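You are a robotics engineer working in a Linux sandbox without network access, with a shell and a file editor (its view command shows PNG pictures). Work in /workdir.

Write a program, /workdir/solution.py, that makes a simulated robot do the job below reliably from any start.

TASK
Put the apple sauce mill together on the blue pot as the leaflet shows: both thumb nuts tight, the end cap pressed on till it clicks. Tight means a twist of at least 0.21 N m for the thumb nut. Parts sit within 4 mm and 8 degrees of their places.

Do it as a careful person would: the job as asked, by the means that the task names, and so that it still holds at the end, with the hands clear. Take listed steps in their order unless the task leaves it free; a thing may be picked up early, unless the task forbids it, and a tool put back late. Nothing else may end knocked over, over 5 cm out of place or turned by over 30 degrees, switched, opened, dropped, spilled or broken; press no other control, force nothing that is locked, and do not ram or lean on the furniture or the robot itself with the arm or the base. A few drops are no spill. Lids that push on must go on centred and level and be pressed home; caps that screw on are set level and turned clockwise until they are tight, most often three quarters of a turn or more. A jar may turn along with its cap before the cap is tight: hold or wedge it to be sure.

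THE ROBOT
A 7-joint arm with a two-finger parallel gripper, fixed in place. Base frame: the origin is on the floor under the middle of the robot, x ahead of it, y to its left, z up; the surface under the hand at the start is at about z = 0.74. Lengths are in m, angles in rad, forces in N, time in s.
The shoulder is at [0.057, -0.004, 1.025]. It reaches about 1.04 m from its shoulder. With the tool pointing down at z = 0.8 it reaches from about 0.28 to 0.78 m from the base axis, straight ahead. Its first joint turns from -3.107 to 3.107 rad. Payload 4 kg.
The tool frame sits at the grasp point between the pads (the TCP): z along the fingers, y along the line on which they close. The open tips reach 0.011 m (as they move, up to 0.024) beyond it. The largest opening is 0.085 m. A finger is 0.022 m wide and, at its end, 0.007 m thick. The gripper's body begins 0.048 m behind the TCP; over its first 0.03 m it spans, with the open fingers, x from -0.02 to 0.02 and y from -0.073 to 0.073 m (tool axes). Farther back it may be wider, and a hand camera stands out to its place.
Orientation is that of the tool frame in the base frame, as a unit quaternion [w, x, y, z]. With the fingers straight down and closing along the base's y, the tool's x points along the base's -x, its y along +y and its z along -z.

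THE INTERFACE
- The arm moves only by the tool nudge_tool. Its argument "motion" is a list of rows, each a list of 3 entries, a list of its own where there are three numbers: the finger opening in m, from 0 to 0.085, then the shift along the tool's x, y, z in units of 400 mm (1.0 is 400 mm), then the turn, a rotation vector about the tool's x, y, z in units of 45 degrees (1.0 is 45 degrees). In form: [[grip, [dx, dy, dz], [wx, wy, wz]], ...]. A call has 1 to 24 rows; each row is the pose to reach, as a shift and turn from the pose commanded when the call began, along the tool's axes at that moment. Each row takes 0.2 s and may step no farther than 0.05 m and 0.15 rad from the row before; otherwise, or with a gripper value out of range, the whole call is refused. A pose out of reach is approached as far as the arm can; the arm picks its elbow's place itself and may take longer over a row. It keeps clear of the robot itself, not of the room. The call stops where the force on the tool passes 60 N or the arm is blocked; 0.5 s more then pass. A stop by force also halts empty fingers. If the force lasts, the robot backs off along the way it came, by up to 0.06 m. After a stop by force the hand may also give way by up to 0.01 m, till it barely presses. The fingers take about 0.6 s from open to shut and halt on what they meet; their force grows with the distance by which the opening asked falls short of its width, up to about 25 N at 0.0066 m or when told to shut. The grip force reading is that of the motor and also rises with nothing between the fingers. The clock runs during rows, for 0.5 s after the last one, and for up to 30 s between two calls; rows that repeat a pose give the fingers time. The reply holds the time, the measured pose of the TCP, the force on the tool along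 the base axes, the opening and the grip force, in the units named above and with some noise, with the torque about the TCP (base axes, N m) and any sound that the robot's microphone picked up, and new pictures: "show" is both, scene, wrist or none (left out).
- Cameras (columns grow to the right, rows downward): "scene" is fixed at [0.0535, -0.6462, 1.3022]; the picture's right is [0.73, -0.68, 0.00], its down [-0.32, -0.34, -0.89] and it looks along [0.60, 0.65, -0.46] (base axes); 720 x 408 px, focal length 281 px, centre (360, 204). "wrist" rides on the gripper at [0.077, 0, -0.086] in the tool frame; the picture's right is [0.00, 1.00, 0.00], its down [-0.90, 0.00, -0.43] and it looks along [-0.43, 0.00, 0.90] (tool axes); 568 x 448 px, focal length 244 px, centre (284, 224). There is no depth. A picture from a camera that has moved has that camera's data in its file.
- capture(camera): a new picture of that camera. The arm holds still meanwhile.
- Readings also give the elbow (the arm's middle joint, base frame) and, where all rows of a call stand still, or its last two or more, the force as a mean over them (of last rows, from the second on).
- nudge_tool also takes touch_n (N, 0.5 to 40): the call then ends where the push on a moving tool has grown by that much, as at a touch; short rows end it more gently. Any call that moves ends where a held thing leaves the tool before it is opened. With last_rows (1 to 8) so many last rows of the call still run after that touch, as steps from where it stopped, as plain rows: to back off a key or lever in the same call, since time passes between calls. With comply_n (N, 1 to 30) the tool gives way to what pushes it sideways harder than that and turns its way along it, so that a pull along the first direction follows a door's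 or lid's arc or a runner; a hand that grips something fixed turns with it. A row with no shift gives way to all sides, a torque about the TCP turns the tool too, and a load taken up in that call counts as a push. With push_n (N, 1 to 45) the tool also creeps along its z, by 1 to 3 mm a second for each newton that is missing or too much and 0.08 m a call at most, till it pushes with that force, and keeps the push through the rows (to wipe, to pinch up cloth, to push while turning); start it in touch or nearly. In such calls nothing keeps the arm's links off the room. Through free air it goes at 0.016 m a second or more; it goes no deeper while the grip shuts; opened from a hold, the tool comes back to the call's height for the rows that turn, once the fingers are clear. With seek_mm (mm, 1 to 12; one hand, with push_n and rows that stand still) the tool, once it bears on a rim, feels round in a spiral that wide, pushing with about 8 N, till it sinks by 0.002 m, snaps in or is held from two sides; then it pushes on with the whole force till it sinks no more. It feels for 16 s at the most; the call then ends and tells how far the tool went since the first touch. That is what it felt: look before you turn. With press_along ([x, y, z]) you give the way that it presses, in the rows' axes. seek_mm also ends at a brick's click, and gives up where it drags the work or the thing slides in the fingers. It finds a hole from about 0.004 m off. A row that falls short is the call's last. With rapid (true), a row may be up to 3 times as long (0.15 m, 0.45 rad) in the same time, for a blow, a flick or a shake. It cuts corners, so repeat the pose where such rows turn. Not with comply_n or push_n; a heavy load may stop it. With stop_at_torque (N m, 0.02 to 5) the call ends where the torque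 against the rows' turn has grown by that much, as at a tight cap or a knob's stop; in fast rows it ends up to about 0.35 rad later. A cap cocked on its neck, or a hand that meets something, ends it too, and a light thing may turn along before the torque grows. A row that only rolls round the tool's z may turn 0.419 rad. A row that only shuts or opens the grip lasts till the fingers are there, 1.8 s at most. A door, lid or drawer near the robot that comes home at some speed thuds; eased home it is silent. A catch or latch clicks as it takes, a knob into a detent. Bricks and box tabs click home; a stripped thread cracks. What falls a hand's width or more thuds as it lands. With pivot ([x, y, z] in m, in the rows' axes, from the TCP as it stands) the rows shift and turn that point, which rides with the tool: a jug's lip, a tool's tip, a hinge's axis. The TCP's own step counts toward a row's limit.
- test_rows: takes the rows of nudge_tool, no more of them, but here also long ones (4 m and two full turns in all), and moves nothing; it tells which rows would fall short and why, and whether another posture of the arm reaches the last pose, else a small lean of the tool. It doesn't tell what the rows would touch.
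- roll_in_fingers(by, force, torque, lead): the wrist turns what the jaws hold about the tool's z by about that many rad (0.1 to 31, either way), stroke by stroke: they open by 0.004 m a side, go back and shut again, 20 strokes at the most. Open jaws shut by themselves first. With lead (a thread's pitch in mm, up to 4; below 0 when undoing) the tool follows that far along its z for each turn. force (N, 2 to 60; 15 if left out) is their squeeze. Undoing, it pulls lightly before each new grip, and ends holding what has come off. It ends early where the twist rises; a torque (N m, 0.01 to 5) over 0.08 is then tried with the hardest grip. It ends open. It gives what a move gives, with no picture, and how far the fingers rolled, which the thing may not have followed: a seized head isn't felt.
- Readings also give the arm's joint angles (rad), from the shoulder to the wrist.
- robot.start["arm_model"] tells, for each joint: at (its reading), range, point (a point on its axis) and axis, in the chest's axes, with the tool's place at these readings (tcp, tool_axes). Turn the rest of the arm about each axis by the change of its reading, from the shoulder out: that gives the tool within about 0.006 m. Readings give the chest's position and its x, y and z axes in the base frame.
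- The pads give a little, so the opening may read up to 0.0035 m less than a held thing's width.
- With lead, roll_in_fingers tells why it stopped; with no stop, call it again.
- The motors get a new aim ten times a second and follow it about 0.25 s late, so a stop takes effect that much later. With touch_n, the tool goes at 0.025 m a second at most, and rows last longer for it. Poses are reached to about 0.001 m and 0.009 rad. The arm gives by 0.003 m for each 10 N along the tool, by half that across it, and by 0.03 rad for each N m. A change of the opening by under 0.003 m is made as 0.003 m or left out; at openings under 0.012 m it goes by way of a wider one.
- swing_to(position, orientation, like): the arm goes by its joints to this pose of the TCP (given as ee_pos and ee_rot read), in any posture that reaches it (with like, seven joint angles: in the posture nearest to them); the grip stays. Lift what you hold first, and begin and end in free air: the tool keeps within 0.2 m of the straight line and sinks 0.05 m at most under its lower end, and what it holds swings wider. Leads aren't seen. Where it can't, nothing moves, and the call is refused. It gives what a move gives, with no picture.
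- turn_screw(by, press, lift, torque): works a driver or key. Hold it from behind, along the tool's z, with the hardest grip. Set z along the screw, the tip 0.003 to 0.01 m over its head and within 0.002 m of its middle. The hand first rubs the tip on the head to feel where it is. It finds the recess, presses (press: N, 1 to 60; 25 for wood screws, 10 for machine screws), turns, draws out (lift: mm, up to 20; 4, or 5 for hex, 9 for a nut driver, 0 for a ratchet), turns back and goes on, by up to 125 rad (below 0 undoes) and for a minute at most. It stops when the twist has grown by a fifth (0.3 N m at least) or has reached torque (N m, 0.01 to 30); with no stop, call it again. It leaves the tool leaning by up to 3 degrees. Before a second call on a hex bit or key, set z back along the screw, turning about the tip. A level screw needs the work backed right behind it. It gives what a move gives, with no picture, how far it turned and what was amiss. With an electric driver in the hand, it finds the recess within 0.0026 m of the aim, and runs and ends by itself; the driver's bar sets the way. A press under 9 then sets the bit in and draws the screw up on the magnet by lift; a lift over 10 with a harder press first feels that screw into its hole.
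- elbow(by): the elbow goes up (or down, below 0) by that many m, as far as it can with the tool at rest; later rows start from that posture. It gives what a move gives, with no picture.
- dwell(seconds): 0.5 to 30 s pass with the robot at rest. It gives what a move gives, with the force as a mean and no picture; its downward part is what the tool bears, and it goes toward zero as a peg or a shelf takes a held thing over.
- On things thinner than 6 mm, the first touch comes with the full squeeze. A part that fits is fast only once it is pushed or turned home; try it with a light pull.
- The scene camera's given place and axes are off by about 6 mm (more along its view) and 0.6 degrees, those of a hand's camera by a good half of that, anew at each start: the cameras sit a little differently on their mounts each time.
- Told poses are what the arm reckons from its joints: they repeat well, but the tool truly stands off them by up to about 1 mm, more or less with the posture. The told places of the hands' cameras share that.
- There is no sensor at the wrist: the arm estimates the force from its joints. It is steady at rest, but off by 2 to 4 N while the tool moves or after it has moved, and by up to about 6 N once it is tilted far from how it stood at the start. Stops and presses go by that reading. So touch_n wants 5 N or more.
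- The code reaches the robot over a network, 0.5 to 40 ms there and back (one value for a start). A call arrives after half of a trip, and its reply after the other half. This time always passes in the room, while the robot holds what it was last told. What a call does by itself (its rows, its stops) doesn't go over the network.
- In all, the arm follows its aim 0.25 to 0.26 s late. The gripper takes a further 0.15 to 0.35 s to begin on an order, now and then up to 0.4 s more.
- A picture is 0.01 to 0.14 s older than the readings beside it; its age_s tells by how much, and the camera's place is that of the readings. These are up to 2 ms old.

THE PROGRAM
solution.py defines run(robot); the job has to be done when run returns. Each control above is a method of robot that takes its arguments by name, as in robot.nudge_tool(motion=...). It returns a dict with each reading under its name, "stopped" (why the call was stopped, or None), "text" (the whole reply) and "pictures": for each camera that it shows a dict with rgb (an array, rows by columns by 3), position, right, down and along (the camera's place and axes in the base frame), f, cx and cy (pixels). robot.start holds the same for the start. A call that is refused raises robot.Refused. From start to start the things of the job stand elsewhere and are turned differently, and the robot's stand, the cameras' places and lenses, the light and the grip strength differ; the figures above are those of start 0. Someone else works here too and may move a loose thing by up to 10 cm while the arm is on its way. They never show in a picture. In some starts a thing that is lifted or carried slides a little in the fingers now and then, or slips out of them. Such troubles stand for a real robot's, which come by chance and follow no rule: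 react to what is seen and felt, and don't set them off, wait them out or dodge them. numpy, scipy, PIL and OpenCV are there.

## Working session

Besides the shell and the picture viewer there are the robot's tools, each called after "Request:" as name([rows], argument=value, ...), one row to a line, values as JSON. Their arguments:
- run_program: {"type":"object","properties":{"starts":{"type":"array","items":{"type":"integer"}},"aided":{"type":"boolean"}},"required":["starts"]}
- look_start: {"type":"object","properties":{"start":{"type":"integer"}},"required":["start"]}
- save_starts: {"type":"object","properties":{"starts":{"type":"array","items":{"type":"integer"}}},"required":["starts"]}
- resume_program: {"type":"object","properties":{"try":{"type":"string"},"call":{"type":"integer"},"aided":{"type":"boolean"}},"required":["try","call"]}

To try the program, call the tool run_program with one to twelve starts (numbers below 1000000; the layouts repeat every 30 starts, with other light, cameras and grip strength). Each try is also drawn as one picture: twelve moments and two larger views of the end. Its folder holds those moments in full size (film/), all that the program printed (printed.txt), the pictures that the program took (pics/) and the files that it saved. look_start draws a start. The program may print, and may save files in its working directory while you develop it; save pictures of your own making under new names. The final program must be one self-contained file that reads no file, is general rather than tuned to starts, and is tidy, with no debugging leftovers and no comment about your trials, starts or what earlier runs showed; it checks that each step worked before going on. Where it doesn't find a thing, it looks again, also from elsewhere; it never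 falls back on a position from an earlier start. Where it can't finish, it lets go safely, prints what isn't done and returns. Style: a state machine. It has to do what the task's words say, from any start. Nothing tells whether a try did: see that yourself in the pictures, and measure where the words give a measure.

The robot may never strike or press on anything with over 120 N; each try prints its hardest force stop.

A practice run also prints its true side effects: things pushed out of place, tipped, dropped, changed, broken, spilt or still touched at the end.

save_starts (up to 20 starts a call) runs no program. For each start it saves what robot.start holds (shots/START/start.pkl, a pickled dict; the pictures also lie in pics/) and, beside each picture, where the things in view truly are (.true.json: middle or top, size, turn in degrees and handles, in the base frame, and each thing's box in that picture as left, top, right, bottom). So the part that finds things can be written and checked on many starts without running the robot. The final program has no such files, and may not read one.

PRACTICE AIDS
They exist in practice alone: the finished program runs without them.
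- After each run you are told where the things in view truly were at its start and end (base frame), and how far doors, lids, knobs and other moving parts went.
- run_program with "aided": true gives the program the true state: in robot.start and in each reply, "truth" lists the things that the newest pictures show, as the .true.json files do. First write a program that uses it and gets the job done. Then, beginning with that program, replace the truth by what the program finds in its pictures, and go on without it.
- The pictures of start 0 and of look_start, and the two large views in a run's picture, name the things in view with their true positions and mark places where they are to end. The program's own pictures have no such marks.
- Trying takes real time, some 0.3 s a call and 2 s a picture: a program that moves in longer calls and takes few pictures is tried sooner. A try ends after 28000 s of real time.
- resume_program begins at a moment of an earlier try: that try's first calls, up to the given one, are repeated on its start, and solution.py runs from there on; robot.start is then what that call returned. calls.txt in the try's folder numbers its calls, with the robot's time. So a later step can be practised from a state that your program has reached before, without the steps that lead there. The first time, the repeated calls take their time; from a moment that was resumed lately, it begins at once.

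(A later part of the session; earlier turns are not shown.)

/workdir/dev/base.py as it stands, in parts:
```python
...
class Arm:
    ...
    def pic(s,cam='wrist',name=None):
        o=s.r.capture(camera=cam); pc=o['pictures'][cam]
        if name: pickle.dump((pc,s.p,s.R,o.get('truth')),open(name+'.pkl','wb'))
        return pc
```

Request:
run_program(starts=[0])

```text
start 0: the program ran to its end; ended at 202 s after 153 calls; force stops 0; side effects: none; picture: runs/007_start0/film.png
truly, at the start (base frame, m): mill pot middle [0.744, 0.126, 0.813], turned 5.0 degrees; mill hopper middle [0.753, 0.446, 0.773], turned 169.0 degrees; sieve disc middle [0.523, -0.247, 0.75], turned 115.0 degrees; mill rotor middle [0.557, -0.052, 0.787], turned -170.0 degrees; spacer sleeve middle [0.642, 0.282, 0.755], turned 8.0 degrees; bridge bar middle [0.461, 0.048, 0.745], turned 173.0 degrees; mill crank middle [0.768, -0.014, 0.761], turned -168.0 degrees; thumb nut middle [0.568, 0.442, 0.749], turned -31.0 degrees; thumb nut middle [0.437, 0.259, 0.749], turned -161.0 degrees; end cap middle [0.708, -0.21, 0.748], turned -94.0 degrees; rotor rest middle [0.765, -0.105, 0.756], turned -90.0 degrees
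truly, at the end (base frame, m): mill pot middle [0.744, 0.126, 0.813], turned 5.0 degrees; mill hopper middle [0.753, 0.446, 0.773], turned 169.0 degrees; sieve disc middle [0.523, -0.247, 0.75], turned 115.0 degrees; mill rotor middle [0.557, -0.052, 0.787], turned -170.0 degrees; spacer sleeve middle [0.642, 0.282, 0.755], turned 8.0 degrees; bridge bar middle [0.461, 0.048, 0.745], turned 173.0 degrees; mill crank middle [0.768, -0.014, 0.761], turned -168.0 degrees; thumb nut middle [0.568, 0.442, 0.749], turned -31.0 degrees; thumb nut middle [0.437, 0.259, 0.749], turned -161.0 degrees; end cap middle [0.708, -0.21, 0.748], turned -94.0 degrees; rotor rest middle [0.765, -0.105, 0.756], turned -90.0 degrees; apple sauce mill leaflet middle [0.989, 0.076, 0.873], turned -92.0 degrees
shoulder); short by 0.002 m and 0.052 rad)
joints allow a turn about the tool's z of: [5.411, -0.524]
chest position: [-0.0, -0.0001, 1.0247]
chest axes: [[1.0, 0.0, 0.0], [0.0, 1.0, 0.0], [0.0, 0.0, 1.0]]
clock: 178.0
ee_pos: [0.7918, 0.4263, 0.9593]
ee_rot: [0.283, 0.019, 0.959, 0.0]
ft_force: [-0.5, -3.2, -0.7]
wrist_torque: [0.43, -0.13, -0.1]
grip_width: 0.0851
grasp_force: 0.0
joint angles: [0.641, 1.309, -1.098, 0.047, 1.454, 1.367, 2.424]
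elbow: [0.3899, 0.2349, 1.1392]
out of reach, approached as far as the arm can: row 1 (row 1: joint 4 at its end (1 is at the shoulder); short by 0.002 m and 0.052 rad)
joints allow a turn about the tool's z of: [5.411, -0.698]
chest position: [-0.0, -0.0001, 1.0247]
chest axes: [[1.0, 0.0, 0.0], [0.0, 1.0, 0.0], [0.0, 0.0, 1.0]]
clock: 178.8
ee_pos: [0.7906, 0.4257, 0.9678]
ee_rot: [0.283, 0.019, 0.959, 0.001]
ft_force: [0.2, -4.0, 0.1]
wrist_torque: [0.73, -0.11, 0.14]
grip_width: 0.0851
grasp_force: 0.2
joint angles: [0.646, 1.3, -1.096, 0.035, 1.449, 1.375, 2.436]
elbow: [0.3881, 0.2359, 1.1432]
out of reach, approached as far as the arm can: row 1 (row 1: joint 4 at its end (1 is at the shoulder); short by 0.011 m and 0.0 rad)
joints allow a turn about the tool's z of: [5.411, -0.698]
chest position: [-0.0, -0.0001, 1.0247]
chest axes: [[1.0, 0.0, 0.0], [0.0, 1.0, 0.0], [0.0, 0.0, 1.0]]
clock: 181.3
ee_pos: [0.7876, 0.4745, 0.9774]
ee_rot: [0.278, -0.316, 0.902, 0.1]
ft_force: [0.0, -2.4, 0.2]
wrist_torque: [0.46, -0.14, -0.23]
grip_width: 0.0851
grasp_force: 0.1
joint angles: [0.44, 1.316, -1.731, 0.3, 1.686, 1.264, 3.067]
elbow: [0.4331, 0.161, 1.137]
out of reach, approached as far as the arm can: row 7 (row 7: joint 7 at its end (1 is at the shoulder); short by 0.008 m and 0.105 rad)
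joints allow a turn about the tool's z of: [6.109, 0.0]
chest position: [-0.0, -0.0001, 1.0247]
chest axes: [[1.0, 0.0, 0.0], [0.0, 1.0, 0.0], [0.0, 0.0, 1.0]]
clock: 182.0
ee_pos: [0.7871, 0.4762, 0.9718]
ee_rot: [0.281, -0.323, 0.898, 0.104]
ft_force: [-0.4, -3.2, -0.3]
wrist_torque: [0.45, -0.17, -0.03]
grip_width: 0.0851
grasp_force: 0.0
joint angles: [0.414, 1.328, -1.73, 0.354, 1.681, 1.246, 3.053]
elbow: [0.4379, 0.152, 1.132]
out of reach, approached as far as the arm can: row 1 (row 1: joint 7 at its end (1 is at the shoulder); short by 0.021 m and 0.087 rad)
joints allow a turn about the tool's z of: [6.109, 0.0]
chest position: [-0.0, -0.0001, 1.0247]
chest axes: [[1.0, 0.0, 0.0], [0.0, 1.0, 0.0], [0.0, 0.0, 1.0]]
```

```bash
cd /workdir; ls runs/007_start0 ; cat > dev/tools.py <<'E'
import pickle,cv2,numpy as np,json,glob
def proj(pc,P):
    d=np.asarray(P,float)-np.array(pc['position']);z=d@np.array(pc['along'])
    return np.stack([d@np.array(pc['right'])/z*pc['f']+pc['cx'],d@np.array(pc['down'])/z*pc['f']+pc['cy']],-1)
def virt(pc,c,half,N=420,gain=1.3):
    """virtual camera looking at c, z up; the plane through c facing the camera, half-width 'half'"""
    c=np.array(c,float);v=c-pc['position'];v/=np.linalg.norm(v)
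    r=np.array(pc['right'])*-1; r=r-v*(r@v); r/=np.linalg.norm(r); d=np.cross(v,r)
    g=np.linspace(-half,half,N);U,V=np.meshgrid(g,g)
    uv=proj(pc,c+U[...,None]*r+V[...,None]*d).astype('f4')
    return np.clip(cv2.remap(pc['rgb'][:,:,::-1].copy(),uv[...,0],uv[...,1],cv2.INTER_CUBIC)*gain,0,255).astype('u1')
def grid(ims,n):
    h=max(i.shape[0] for i in ims);w=max(i.shape[1] for i in ims)
    ims=[np.pad(i,((0,h-i.shape[0]),(0,w-i.shape[1]),(0,0))) for i in ims]
    while len(ims)%n: ims.append(np.zeros_like(ims[0]))
    return np.vstack([np.hstack(ims[i:i+n]) for i in range(0,len(ims),n)])
def loadpic(x):
    j=json.load(open(x[:-3]+'json'));j={k:(np.array(v) if isinstance(v,list) else v) for k,v in j.items()};j['rgb']=cv2.imread(x)[:,:,::-1].copy();return j
E
python3 - <<'E'
import sys;sys.path.insert(0,'dev')
from tools import *
import os
T=dict(disc=([0.523,-0.247,0.75],.06),rotor=([0.557,-0.052,0.787],.065),cap=([0.708,-0.21,0.748],.02),rest=([0.765,-0.105,0.756],.06),crank=([0.768,-0.014,0.761],.055),
      bar=([0.461,0.048,0.745],.03),nut=([0.437,0.259,0.749],.025),sleeve=([0.642,0.282,0.755],.025),hopper=([0.753,0.446,0.773],.13),stud=([0.744-0.1033,0.126-0.009,0.855],.05))
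for n,ks in enumerate([('disc','rotor','crank'),('cap','nut','sleeve'),('rest','hopper','stud')]):
    ims=[]
    for k in ks:
        for i in range(4):
            f=f'runs/007_start0/{k}{i}.pkl'
            if not os.path.exists(f): f=f'runs/007_start0/{k}0.pkl'
            ims.append(virt(pickle.load(open(f,'rb'))[0],*T[k]))
    cv2.imwrite(f'pics/p{n}.png',grid(ims,4))
E
```

```text
bar0.pkl
bar1.pkl
bar2.pkl
bar3.pkl
calls.txt
cap0.pkl
cap1.pkl
cap2.pkl
cap3.pkl
crank0.pkl
crank1.pkl
crank3.pkl
disc0.pkl
disc1.pkl
disc2.pkl
disc3.pkl
film
film.png
hopper0.pkl
hopper1.pkl
hopper2.pkl
hopper3.pkl
nut0.pkl
nut1.pkl
nut2.pkl
nut3.pkl
pics
printed.txt
rest0.pkl
rest1.pkl
rest3.pkl
rotor0.pkl
rotor1.pkl
rotor2.pkl
rotor3.pkl
sleeve0.pkl
sleeve1.pkl
sleeve2.pkl
sleeve3.pkl
solution.py
stud0.pkl
stud1.pkl
stud2.pkl
stud3.pkl
```

View /workdir/pics/p0.png

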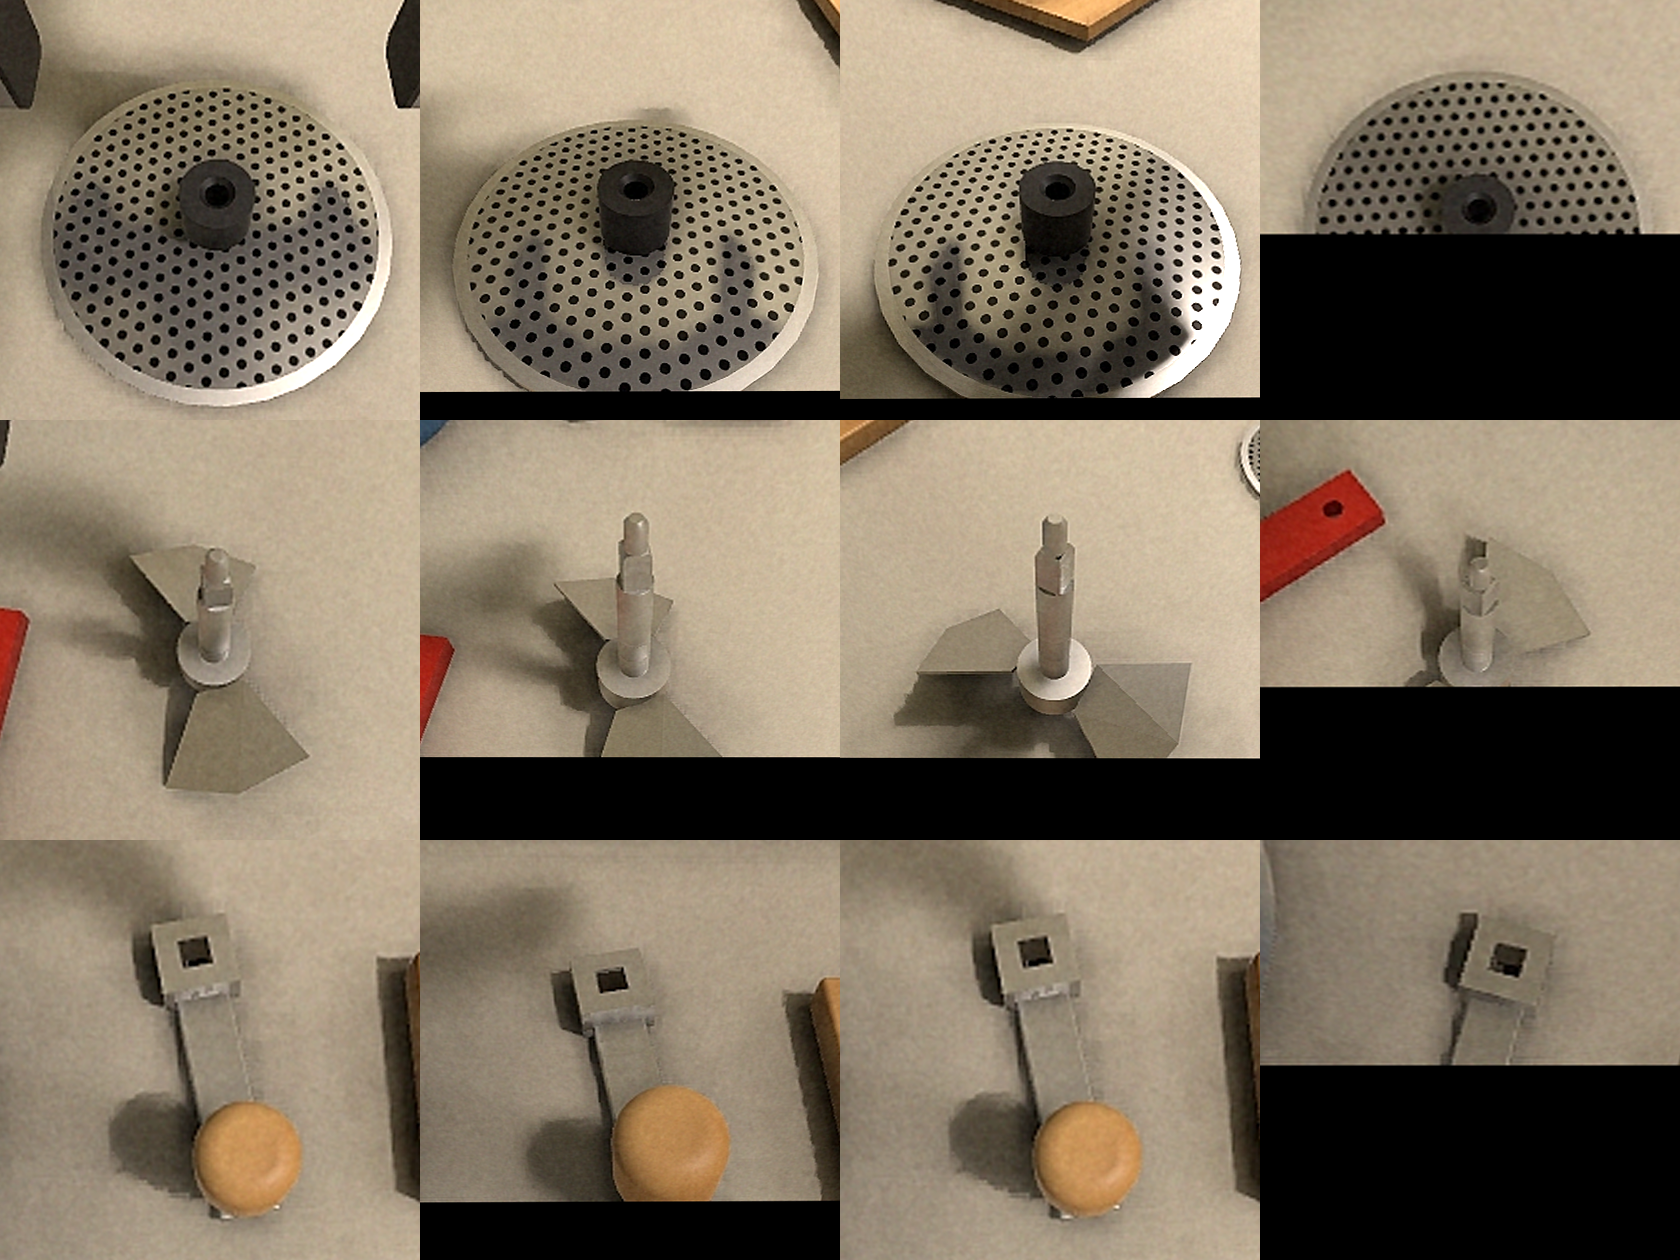

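View /workdir/pics/p1.png

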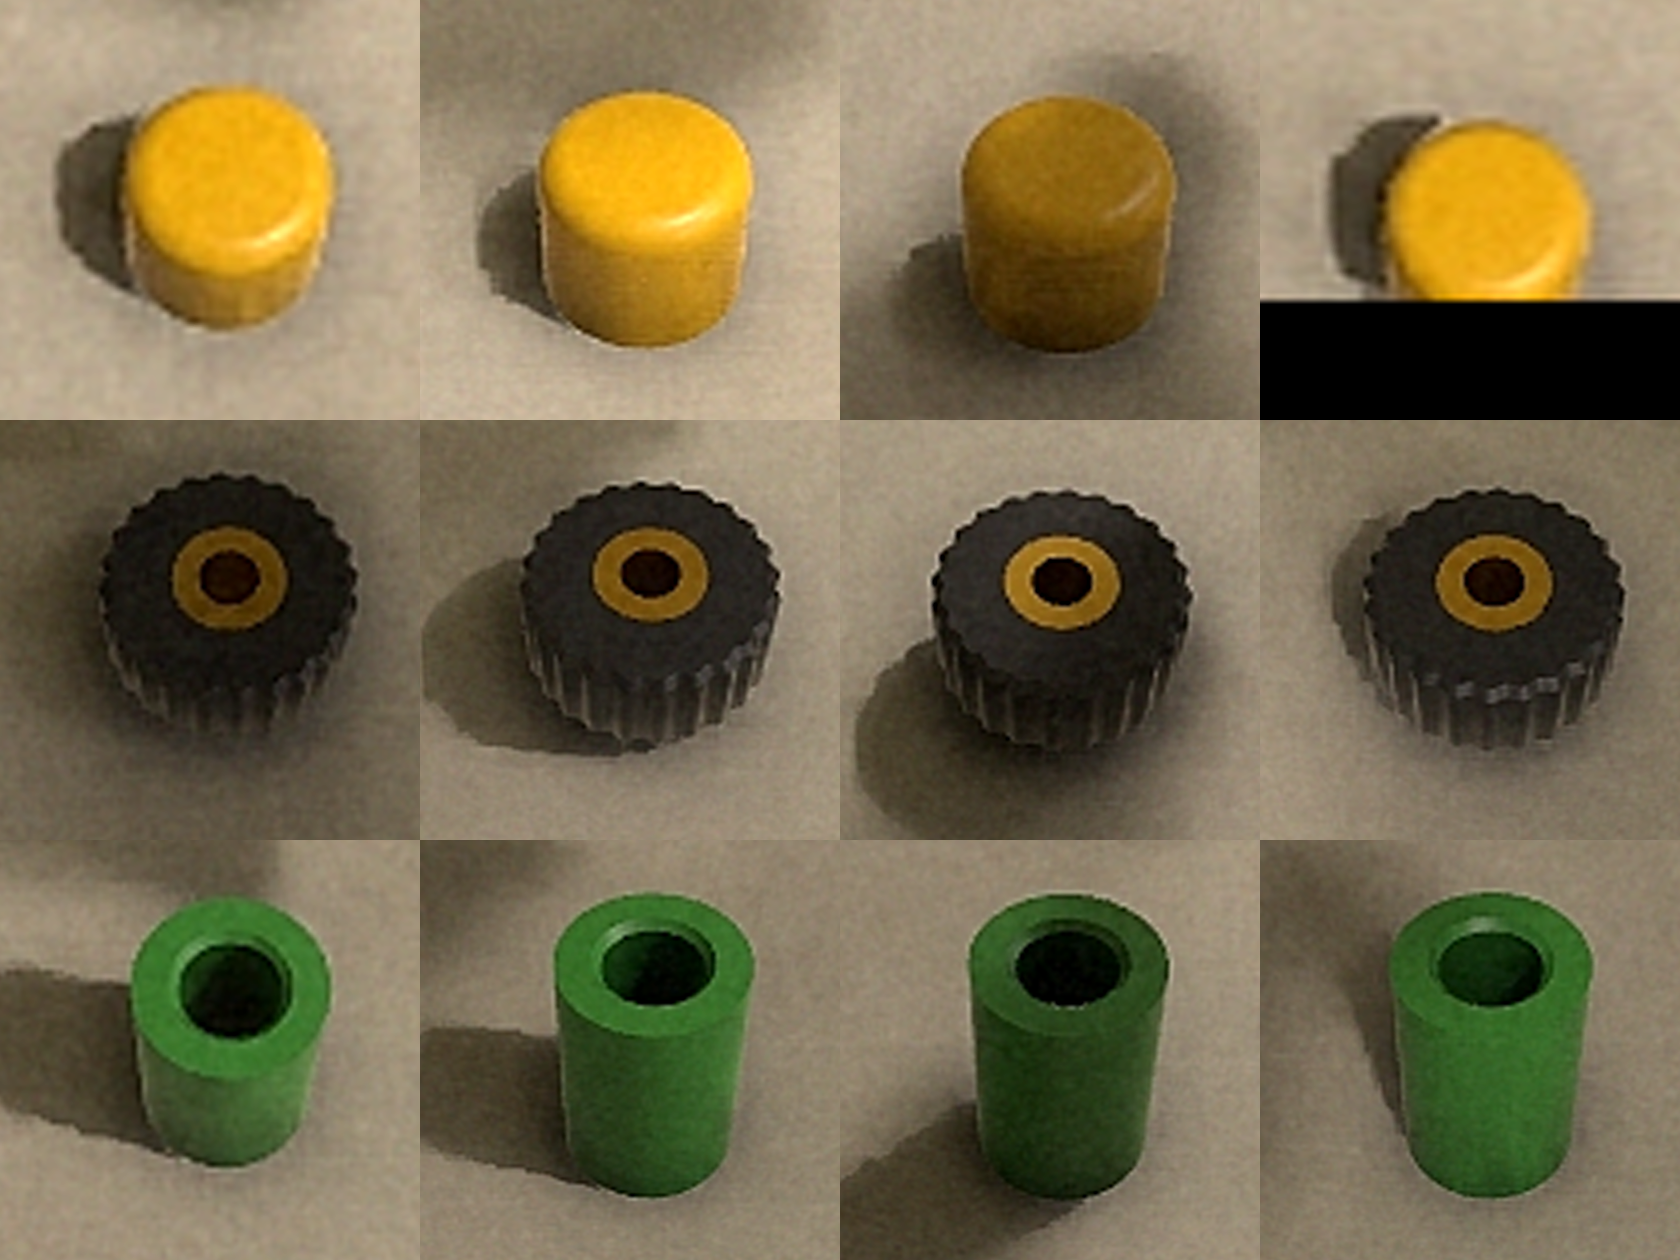

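View /workdir/pics/p2.png

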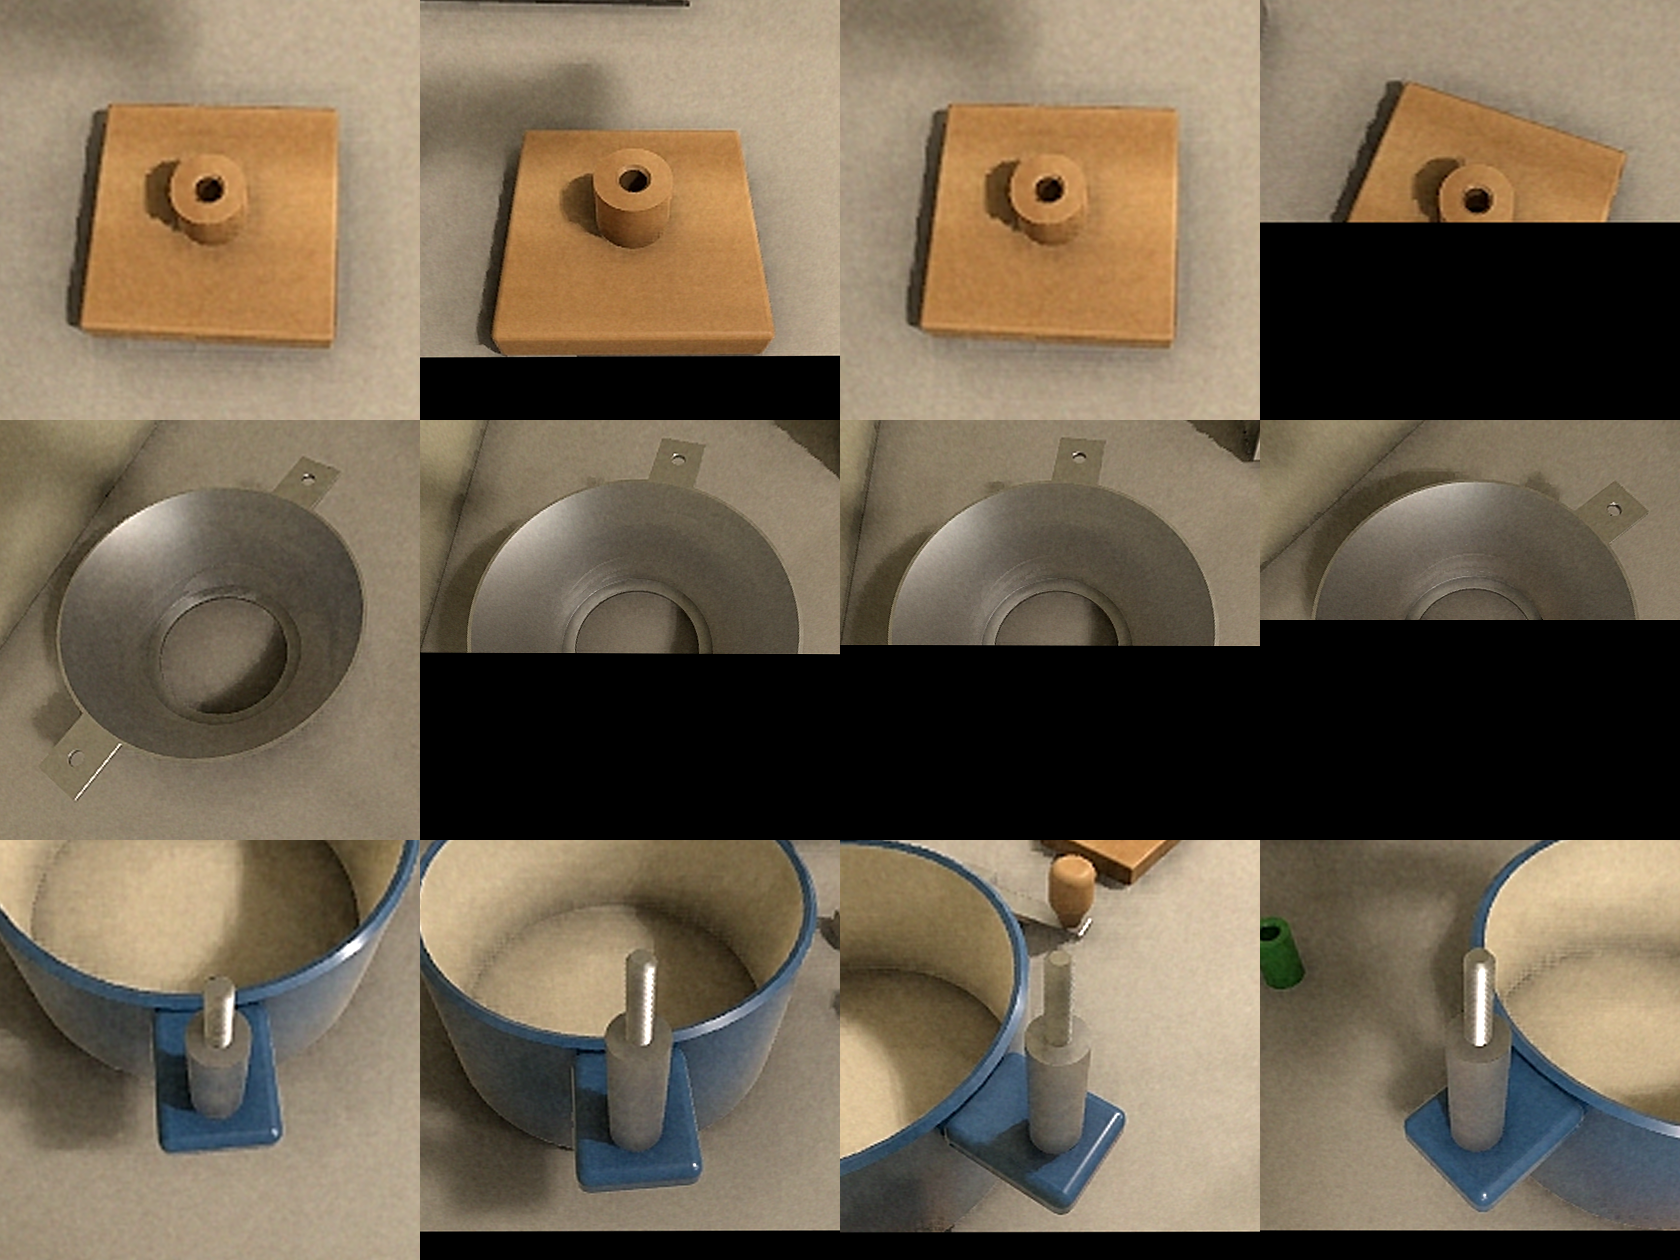

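```bash
cd /workdir; cat > dev/lay.py <<'E'
import json,pickle,numpy as np
def layout(s):
    T={}
    for c in('scene','wrist'):
        for t in json.load(open(f'/workdir/shots/{s}/pics/000_{c}.true.json'))['things']:
            T[(t['name'],tuple(t['centre']))]=t
    return list(T.values())
if __name__=='__main__':
  import cv2
  from tools import grid
  ims=[]
  col={'mill pot':(255,100,0),'mill hopper':(128,128,128),'sieve disc':(0,0,0),'mill rotor':(255,0,255),'spacer sleeve':(0,160,0),'bridge bar':(0,0,255),'mill crank':(0,120,200),'thumb nut':(40,40,40),'end cap':(0,200,255)}
  for s in range(30):
    im=np.full((190,340,3),255,'u1');k=250
    px=lambda p:(int(170-p[1]*k),int(255-p[0]*k))
    cv2.circle(im,px((0.06,0)),int(0.72*k),(200,200,200),1)
    r={}
    for t in layout(s):
        c=np.array(t['centre'][:2]);a=np.radians(t['yaw']);ex=np.array([np.cos(a),np.sin(a)]);ey=np.array([-ex[1],ex[0]]);n=t['name']
        P=[px(c+ex*i*t['size'][0]/2+ey*j*(t['size'][1] if n not in('mill pot','mill hopper') else .024)/2) for i,j in((1,1),(1,-1),(-1,-1),(-1,1))]
        if n!='sieve disc':cv2.polylines(im,[np.array(P)],True,col.get(n,(150,200,150)),1,cv2.LINE_AA)
        if n in('mill pot','mill hopper','sieve disc'): cv2.circle(im,px(c),int(t['size'][1]/2*k),col[n],1,cv2.LINE_AA)
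        r[n]=max(r.get(n,0),np.hypot(c[0]-.06,c[1]))
        if n=='mill pot': r['stud']=max(np.linalg.norm(c+i*.104*ex-[.06,0]) for i in(1,-1))
    cv2.putText(im,str(s),(3,185),0,.6,(0,0,0),1);im[0]=0;im[:,0]=0
    ims.append(im);print(s,' '.join(f'{k.split()[-1]} {v:.2f}' for k,v in r.items() if v>0.69))
  cv2.imwrite('/workdir/pics/lay.png',grid(ims,5))
E
cd dev; python3 lay.py
```

```text
0 pot 0.70 stud 0.80 hopper 0.82 crank 0.71 rest 0.71
1 hopper 0.81 rotor 0.77
2 stud 0.71 hopper 0.73
3 hopper 0.84 rotor 0.71
4 pot 0.69 stud 0.72 hopper 0.84 nut 0.84
5 pot 0.71 stud 0.72 hopper 0.85
6 pot 0.71 stud 0.74 hopper 0.85 nut 0.72 cap 0.73
7 hopper 0.75 cap 0.74
8 hopper 0.78
9 rotor 0.81 cap 0.79 rest 0.71
10 hopper 0.82 crank 0.71
11 stud 0.69 hopper 0.76 rotor 0.72 cap 0.90
12 hopper 0.78 nut 0.76 spoon 0.79 block 0.79
13 hopper 0.80 crank 0.71
14 stud 0.70 crank 0.79
15 hopper 0.80 crank 0.75
16 stud 0.71 hopper 0.70
17 stud 0.70 hopper 0.88 crank 0.75 nut 0.85
18 stud 0.77 hopper 0.82 rest 0.71 spoon 0.82 deck 0.73
19 pot 0.71 stud 0.73 hopper 0.90 sleeve 0.72
20 deck 0.72 spoon 0.77
21 stud 0.79 hopper 0.81 rotor 0.79 sleeve 0.71 bar 0.72
22 stud 0.72 hopper 0.76 crank 0.73 nut 0.83
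23 hopper 0.81 sleeve 0.71
24 
25 hopper 0.72 cap 0.70 spoon 0.80 deck 0.72 block 0.80
26 
27 hopper 0.74 crank 0.70
28 pot 0.71 stud 0.72 hopper 0.82 crank 0.72
29 stud 0.70 hopper 0.81 cap 0.71
```

View /workdir/pics/lay.png

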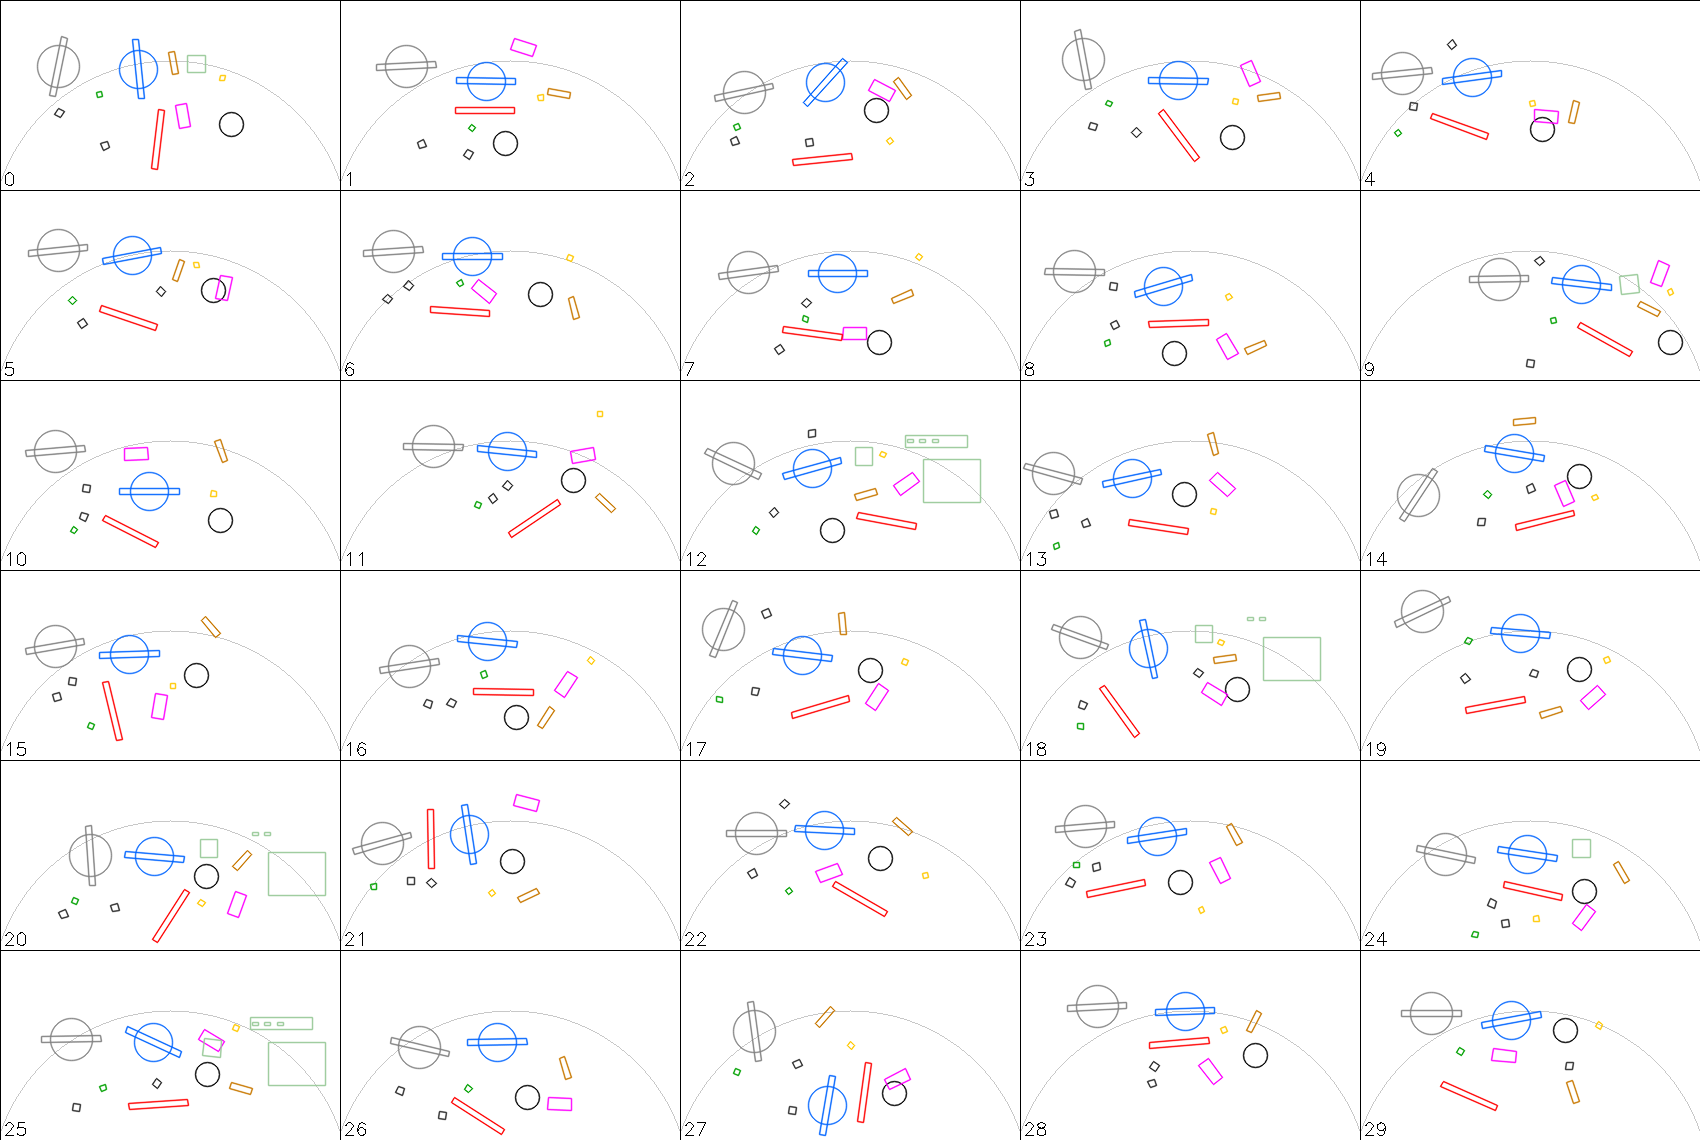

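```bash
cd /workdir; cat > dev/ba.py <<'E'
import sys;sys.path.insert(0,'/workdir/dev')
from tools import *
from scipy.optimize import least_squares
from scipy.spatial.transform import Rotation as Rot
def axes(pc):
    M=np.stack([pc['right'],pc['down'],pc['along']],1);u,_,vt=np.linalg.svd(M);return u@vt
def matches(pcs,masks=None,pairs=None):
    sift=cv2.SIFT_create(contrastThreshold=0.015,enable_precise_upscale=True)
    F=[]
    for pc in pcs:
        g=cv2.cvtColor(pc['rgb'],cv2.COLOR_RGB2GRAY)
        m=np.full(g.shape,255,'u1');m[330:]=0;m[262:,:200]=0;m[262:,368:]=0
        k,d=sift.detectAndCompute(g,m);F.append((np.array([x.pt for x in k]),d))
    out=[]
    for i in range(len(pcs)):
        for j in range(i):
            if F[i][1] is None or F[j][1] is None or len(F[j][0])<2: continue
            for a,b in cv2.BFMatcher().knnMatch(F[i][1],F[j][1],k=2):
                if a.distance<0.7*b.distance: out.append((i,j,*F[i][0][a.queryIdx],*F[j][0][a.trainIdx]))
    return np.array(out)
def resid(x,pcs,M,full=False):
    A=np.array([axes(p) for p in pcs]);C=np.array([p['position'] for p in pcs])
    C=C+A@x[:3]*1e-3;A=A@Rot.from_rotvec(x[3:6]*1e-3).as_matrix()
    f=pcs[0]['f']+(x[6] if len(x)>6 else 0);k=x[7]*1e-3 if len(x)>7 else 0
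    def ray(i,uv):
        n=(uv-[283.5,223.5])/f;n=n*(1+k*(n**2).sum(1,keepdims=True))
        d=np.einsum('nij,nj->ni',A[i],np.c_[n,np.ones(len(n))]);return d/np.linalg.norm(d,axis=1,keepdims=True)
    i,j=M[:,0].astype(int),M[:,1].astype(int)
    a,b=ray(i,M[:,2:4]),ray(j,M[:,4:6]);n=np.cross(a,b);s=np.linalg.norm(n,axis=1);B=C[j]-C[i]
    ta=(np.cross(B,b)*n).sum(1)/s**2;tb=(np.cross(B,a)*n).sum(1)/s**2
    r=(B*n).sum(1)/s/np.hypot(ta,tb)*f
    if full: return r,ta,tb,C[i]+a*ta[:,None],s
    return r
if __name__=='__main__':
    pcs=[loadpic(f) for f in sorted(glob.glob(sys.argv[1]+'/pics/*wrist.png'))]
    M=matches(pcs);r,ta,tb,P,s=resid(np.zeros(6),pcs,M,True)
    ok=(abs(r)<8)&(ta>0.05)&(tb>0.05)&(s>0.1)&(P[:,2]>0.72)&(P[:,2]<1.02)&(ta<.6);M=M[ok];print(len(M))
    for n in(6,7,8):
        x=least_squares(resid,np.zeros(n),args=(pcs,M),loss='cauchy',f_scale=1.).x
        x=least_squares(resid,x,args=(pcs,M),loss='cauchy',f_scale=.3).x
        r,ta,tb,P,s=resid(x,pcs,M,True)
        h,e=np.histogram(P[abs(r)<.5,2],np.arange(.73,.77,.0005))
        print(x.round(2),np.median(abs(r)),e[h.argmax()])
E
python3 dev/ba.py runs/007_start0;python3 dev/ba.py runs/006_start0
```

```text
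1454
[ 1.2  -1.63  4.35 -4.43  3.9   0.41] 0.23707094281575636 0.757499999999997
[ 1.21 -1.92  3.49 -4.91  3.95  0.38  0.74] 0.23574528490243365 0.7434999999999985
[ 1.22 -2.06  3.04 -4.92  3.79  0.37  0.82 -2.82] 0.23682150993832302 0.7459999999999982
2362
[-37.02  11.39  -3.29  -0.95   6.64  -1.41] 0.19930496267864076 0.7529999999999974
[-37.93  12.57  -2.82  -1.71   7.01  -1.29  -0.58] 0.1976307119206833 0.7539999999999973
[-38.94  14.    -3.04  -1.38   6.69  -1.36  -0.52  -0.71] 0.19739249197518044 0.7554999999999972
```

```bash
cd /workdir; cat > dev/kin.py <<'E'
import pickle,numpy as np
from scipy.spatial.transform import Rotation as Rot
np.set_printoptions(precision=4,suppress=True,linewidth=150)
def fk(m,q):
    R=np.eye(3);t=np.zeros(3);ax=[];pt=[]
    for a,p,d in zip(m['axis'],m['point'],np.array(q)-m['at']):
        a=np.array(a);p=np.array(p);ax.append(R@a);pt.append(R@p+t)
        r=Rot.from_rotvec(a*d).as_matrix();t=t+R@(p-r@p);R=R@r
    return R@m['tcp']+t,R@np.array(m['tool_axes']).T,np.array(ax),np.array(pt)
for s in(0,7):
    m=pickle.load(open(f'shots/{s}/start.pkl','rb'))['arm_model']
    for x in fk(m,np.zeros(7)):print(x)
print(fk(m,[0.3,0.6,0,1.2,0,1.34,0])[:2])
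for s in range(30):
    d=pickle.load(open(f'shots/{s}/start.pkl','rb'));print(d['joint angles'],end=' ')
E
python3 dev/kin.py
```

```text
[0.06   0.0013 1.0446]
[[-1.     -0.      0.0001]
 [ 0.     -1.     -0.0001]
 [ 0.0001 -0.0001  1.    ]]
[[ 0.      0.      1.    ]
 [-0.      1.      0.    ]
 [-0.0001  0.0001 -1.    ]
 [ 0.0001  1.      0.0001]
 [-0.      0.0001 -1.    ]
 [ 0.      1.      0.    ]
 [-0.0001  0.0001 -1.    ]]
[[ 0.06    0.     -0.1284]
 [ 0.06   -0.0054  0.    ]
 [ 0.0601 -0.0118  0.2104]
 [ 0.06   -0.0053  0.4208]
 [ 0.0601  0.001   0.6292]
 [ 0.0601  0.0012  0.7351]
 [ 0.0601  0.0013  0.9025]]
[0.0599 0.0013 1.0447]
[[-1.     -0.0002 -0.0001]
 [ 0.0002 -1.      0.    ]
 [-0.0001  0.      1.    ]]
[[ 0.      0.      1.    ]
 [ 0.0001  1.      0.    ]
 [-0.0001 -0.     -1.    ]
 [ 0.0002  1.     -0.    ]
 [-0.     -0.0001 -1.    ]
 [ 0.0002  1.     -0.    ]
 [ 0.0001 -0.     -1.    ]]
[[ 0.06    0.     -0.1284]
 [ 0.0599 -0.0054  0.    ]
 [ 0.06   -0.0118  0.2104]
 [ 0.06   -0.0054  0.4208]
 [ 0.06    0.001   0.6293]
 [ 0.06    0.0012  0.7352]
 [ 0.06    0.0013  0.9026]]
(array([ 0.5796,  0.162 , -0.0337]), array([[ 0.9554,  0.2954,  0.0016],
       [ 0.2954, -0.9554,  0.0004],
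       [ 0.0016,  0.0001, -1.    ]]))
[-0.674, 0.447, -1.121, 1.613, 0.412, 1.344, 2.637] [0.194, 0.478, -0.506, 1.405, 0.232, 1.318, 2.433] [-0.021, 0.246, 0.644, 1.491, -0.148, 1.456, -2.473] [-0.578, 0.415, -1.152, 1.487, 0.38, 1.484, 2.567] [0.681, 0.468, -0.066, 1.192, 0.031, 1.484, 2.398] [0.269, 0.471, -0.41, 1.234, 0.183, 1.471, 2.484] [-0.023, 0.225, 0.415, 1.524, -0.093, 1.412, -2.697] [0.848, 0.258, -0.089, 1.567, 0.023, 1.318, 2.201] [-0.206, 0.368, -0.855, 1.607, 0.286, 1.297, 2.449] [-0.005, 0.37, 0.653, 1.468, -0.225, 1.381, -2.473] [0.761, 0.241, -0.007, 1.377, 0.0, 1.522, 2.374] [-0.534, 0.426, -1.161, 1.496, 0.393, 1.475, 2.508] [0.106, 0.504, 0.712, 1.408, -0.33, 1.351, -2.527] [0.098, 0.26, -0.518, 1.398, 0.127, 1.517, 2.534] [2.239, -0.859, 1.328, 1.625, 0.838, 1.717, 2.272] [0.983, 0.063, 0.0, 1.58, -0.002, 1.499, 2.157] [0.92, 0.298, -0.037, 1.585, 0.01, 1.258, 2.183] [0.101, 0.269, -0.553, 1.426, 0.141, 1.485, 2.491] [0.276, 0.415, 0.855, 1.457, -0.312, 1.412, -2.557] [-0.461, 0.38, -1.103, 1.368, 0.339, 1.592, 2.539] [-0.747, 0.274, 0.042, 1.588, -0.012, 1.279, -2.349] [0.106, 0.264, -0.532, 1.401, 0.133, 1.511, 2.51] [-0.826, 0.424, -1.466, 1.543, 0.422, 1.55, 2.501] [-0.703, 0.389, -1.396, 1.477, 0.382, 1.592, 2.471] [0.047, 0.25, 0.508, 1.47, -0.122, 1.454, -2.677] [-0.063, 0.49, 0.637, 1.381, -0.29, 1.365, -2.442] [0.836, 0.297, 0.0, 1.632, 0.0, 1.213, 2.306] [0.325, 0.426, -0.37, 1.264, 0.152, 1.478, 2.463] [-0.553, 0.368, 0.354, 1.216, -0.124, 1.578, -2.257] [-0.162, 0.471, 0.611, 1.272, -0.265, 1.477, -2.395] 
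```

```bash
cd /workdir; cat >> dev/tools.py <<'E'
def topview(pc,x0,x1,y0,y1,S,z=0.74):
    X,Y=np.meshgrid(np.arange(x1,x0,-S),np.arange(y1,y0,-S),indexing='ij')
    P=np.stack([X,Y,np.full(X.shape,z)],-1);uv=proj(pc,P).astype('f4')
    uv[(P-pc['position'])@pc['along']<0.02]=-99
    return cv2.remap(pc['rgb'][:,:,::-1].copy(),uv[...,0],uv[...,1],cv2.INTER_LINEAR)
E
python3 - <<'E'
import sys;sys.path.insert(0,'dev')
from tools import *
ims=[]
for s in (0,9,20,24,27,13,19,6,11):
    d=pickle.load(open(f'shots/{s}/start.pkl','rb'))
    im=topview(d['pictures']['scene'],0.1,1.2,-0.85,0.85,0.003)
    im=np.clip(im*1.4,0,255).astype('u1')
    for y in np.arange(-0.8,0.81,0.1): cv2.line(im,(int((0.85-y)/.003),0),(int((0.85-y)/.003),400 if abs(y*10)%5<.01 or abs(y*10)%5>4.99 else 12),(0,255,255),1)
    for x in np.arange(0.2,1.2,0.1): cv2.line(im,(0,int((1.2-x)/.003)),(600 if abs(x*10)%5<.01 or abs(x*10)%5>4.99 else 12,int((1.2-x)/.003)),(0,255,255),1)
    cv2.putText(im,str(s),(15,355),0,0.8,(0,255,255),2);ims.append(im)
cv2.imwrite('pics/a.png',grid(ims,3))
E
```

```text
(no output)
```

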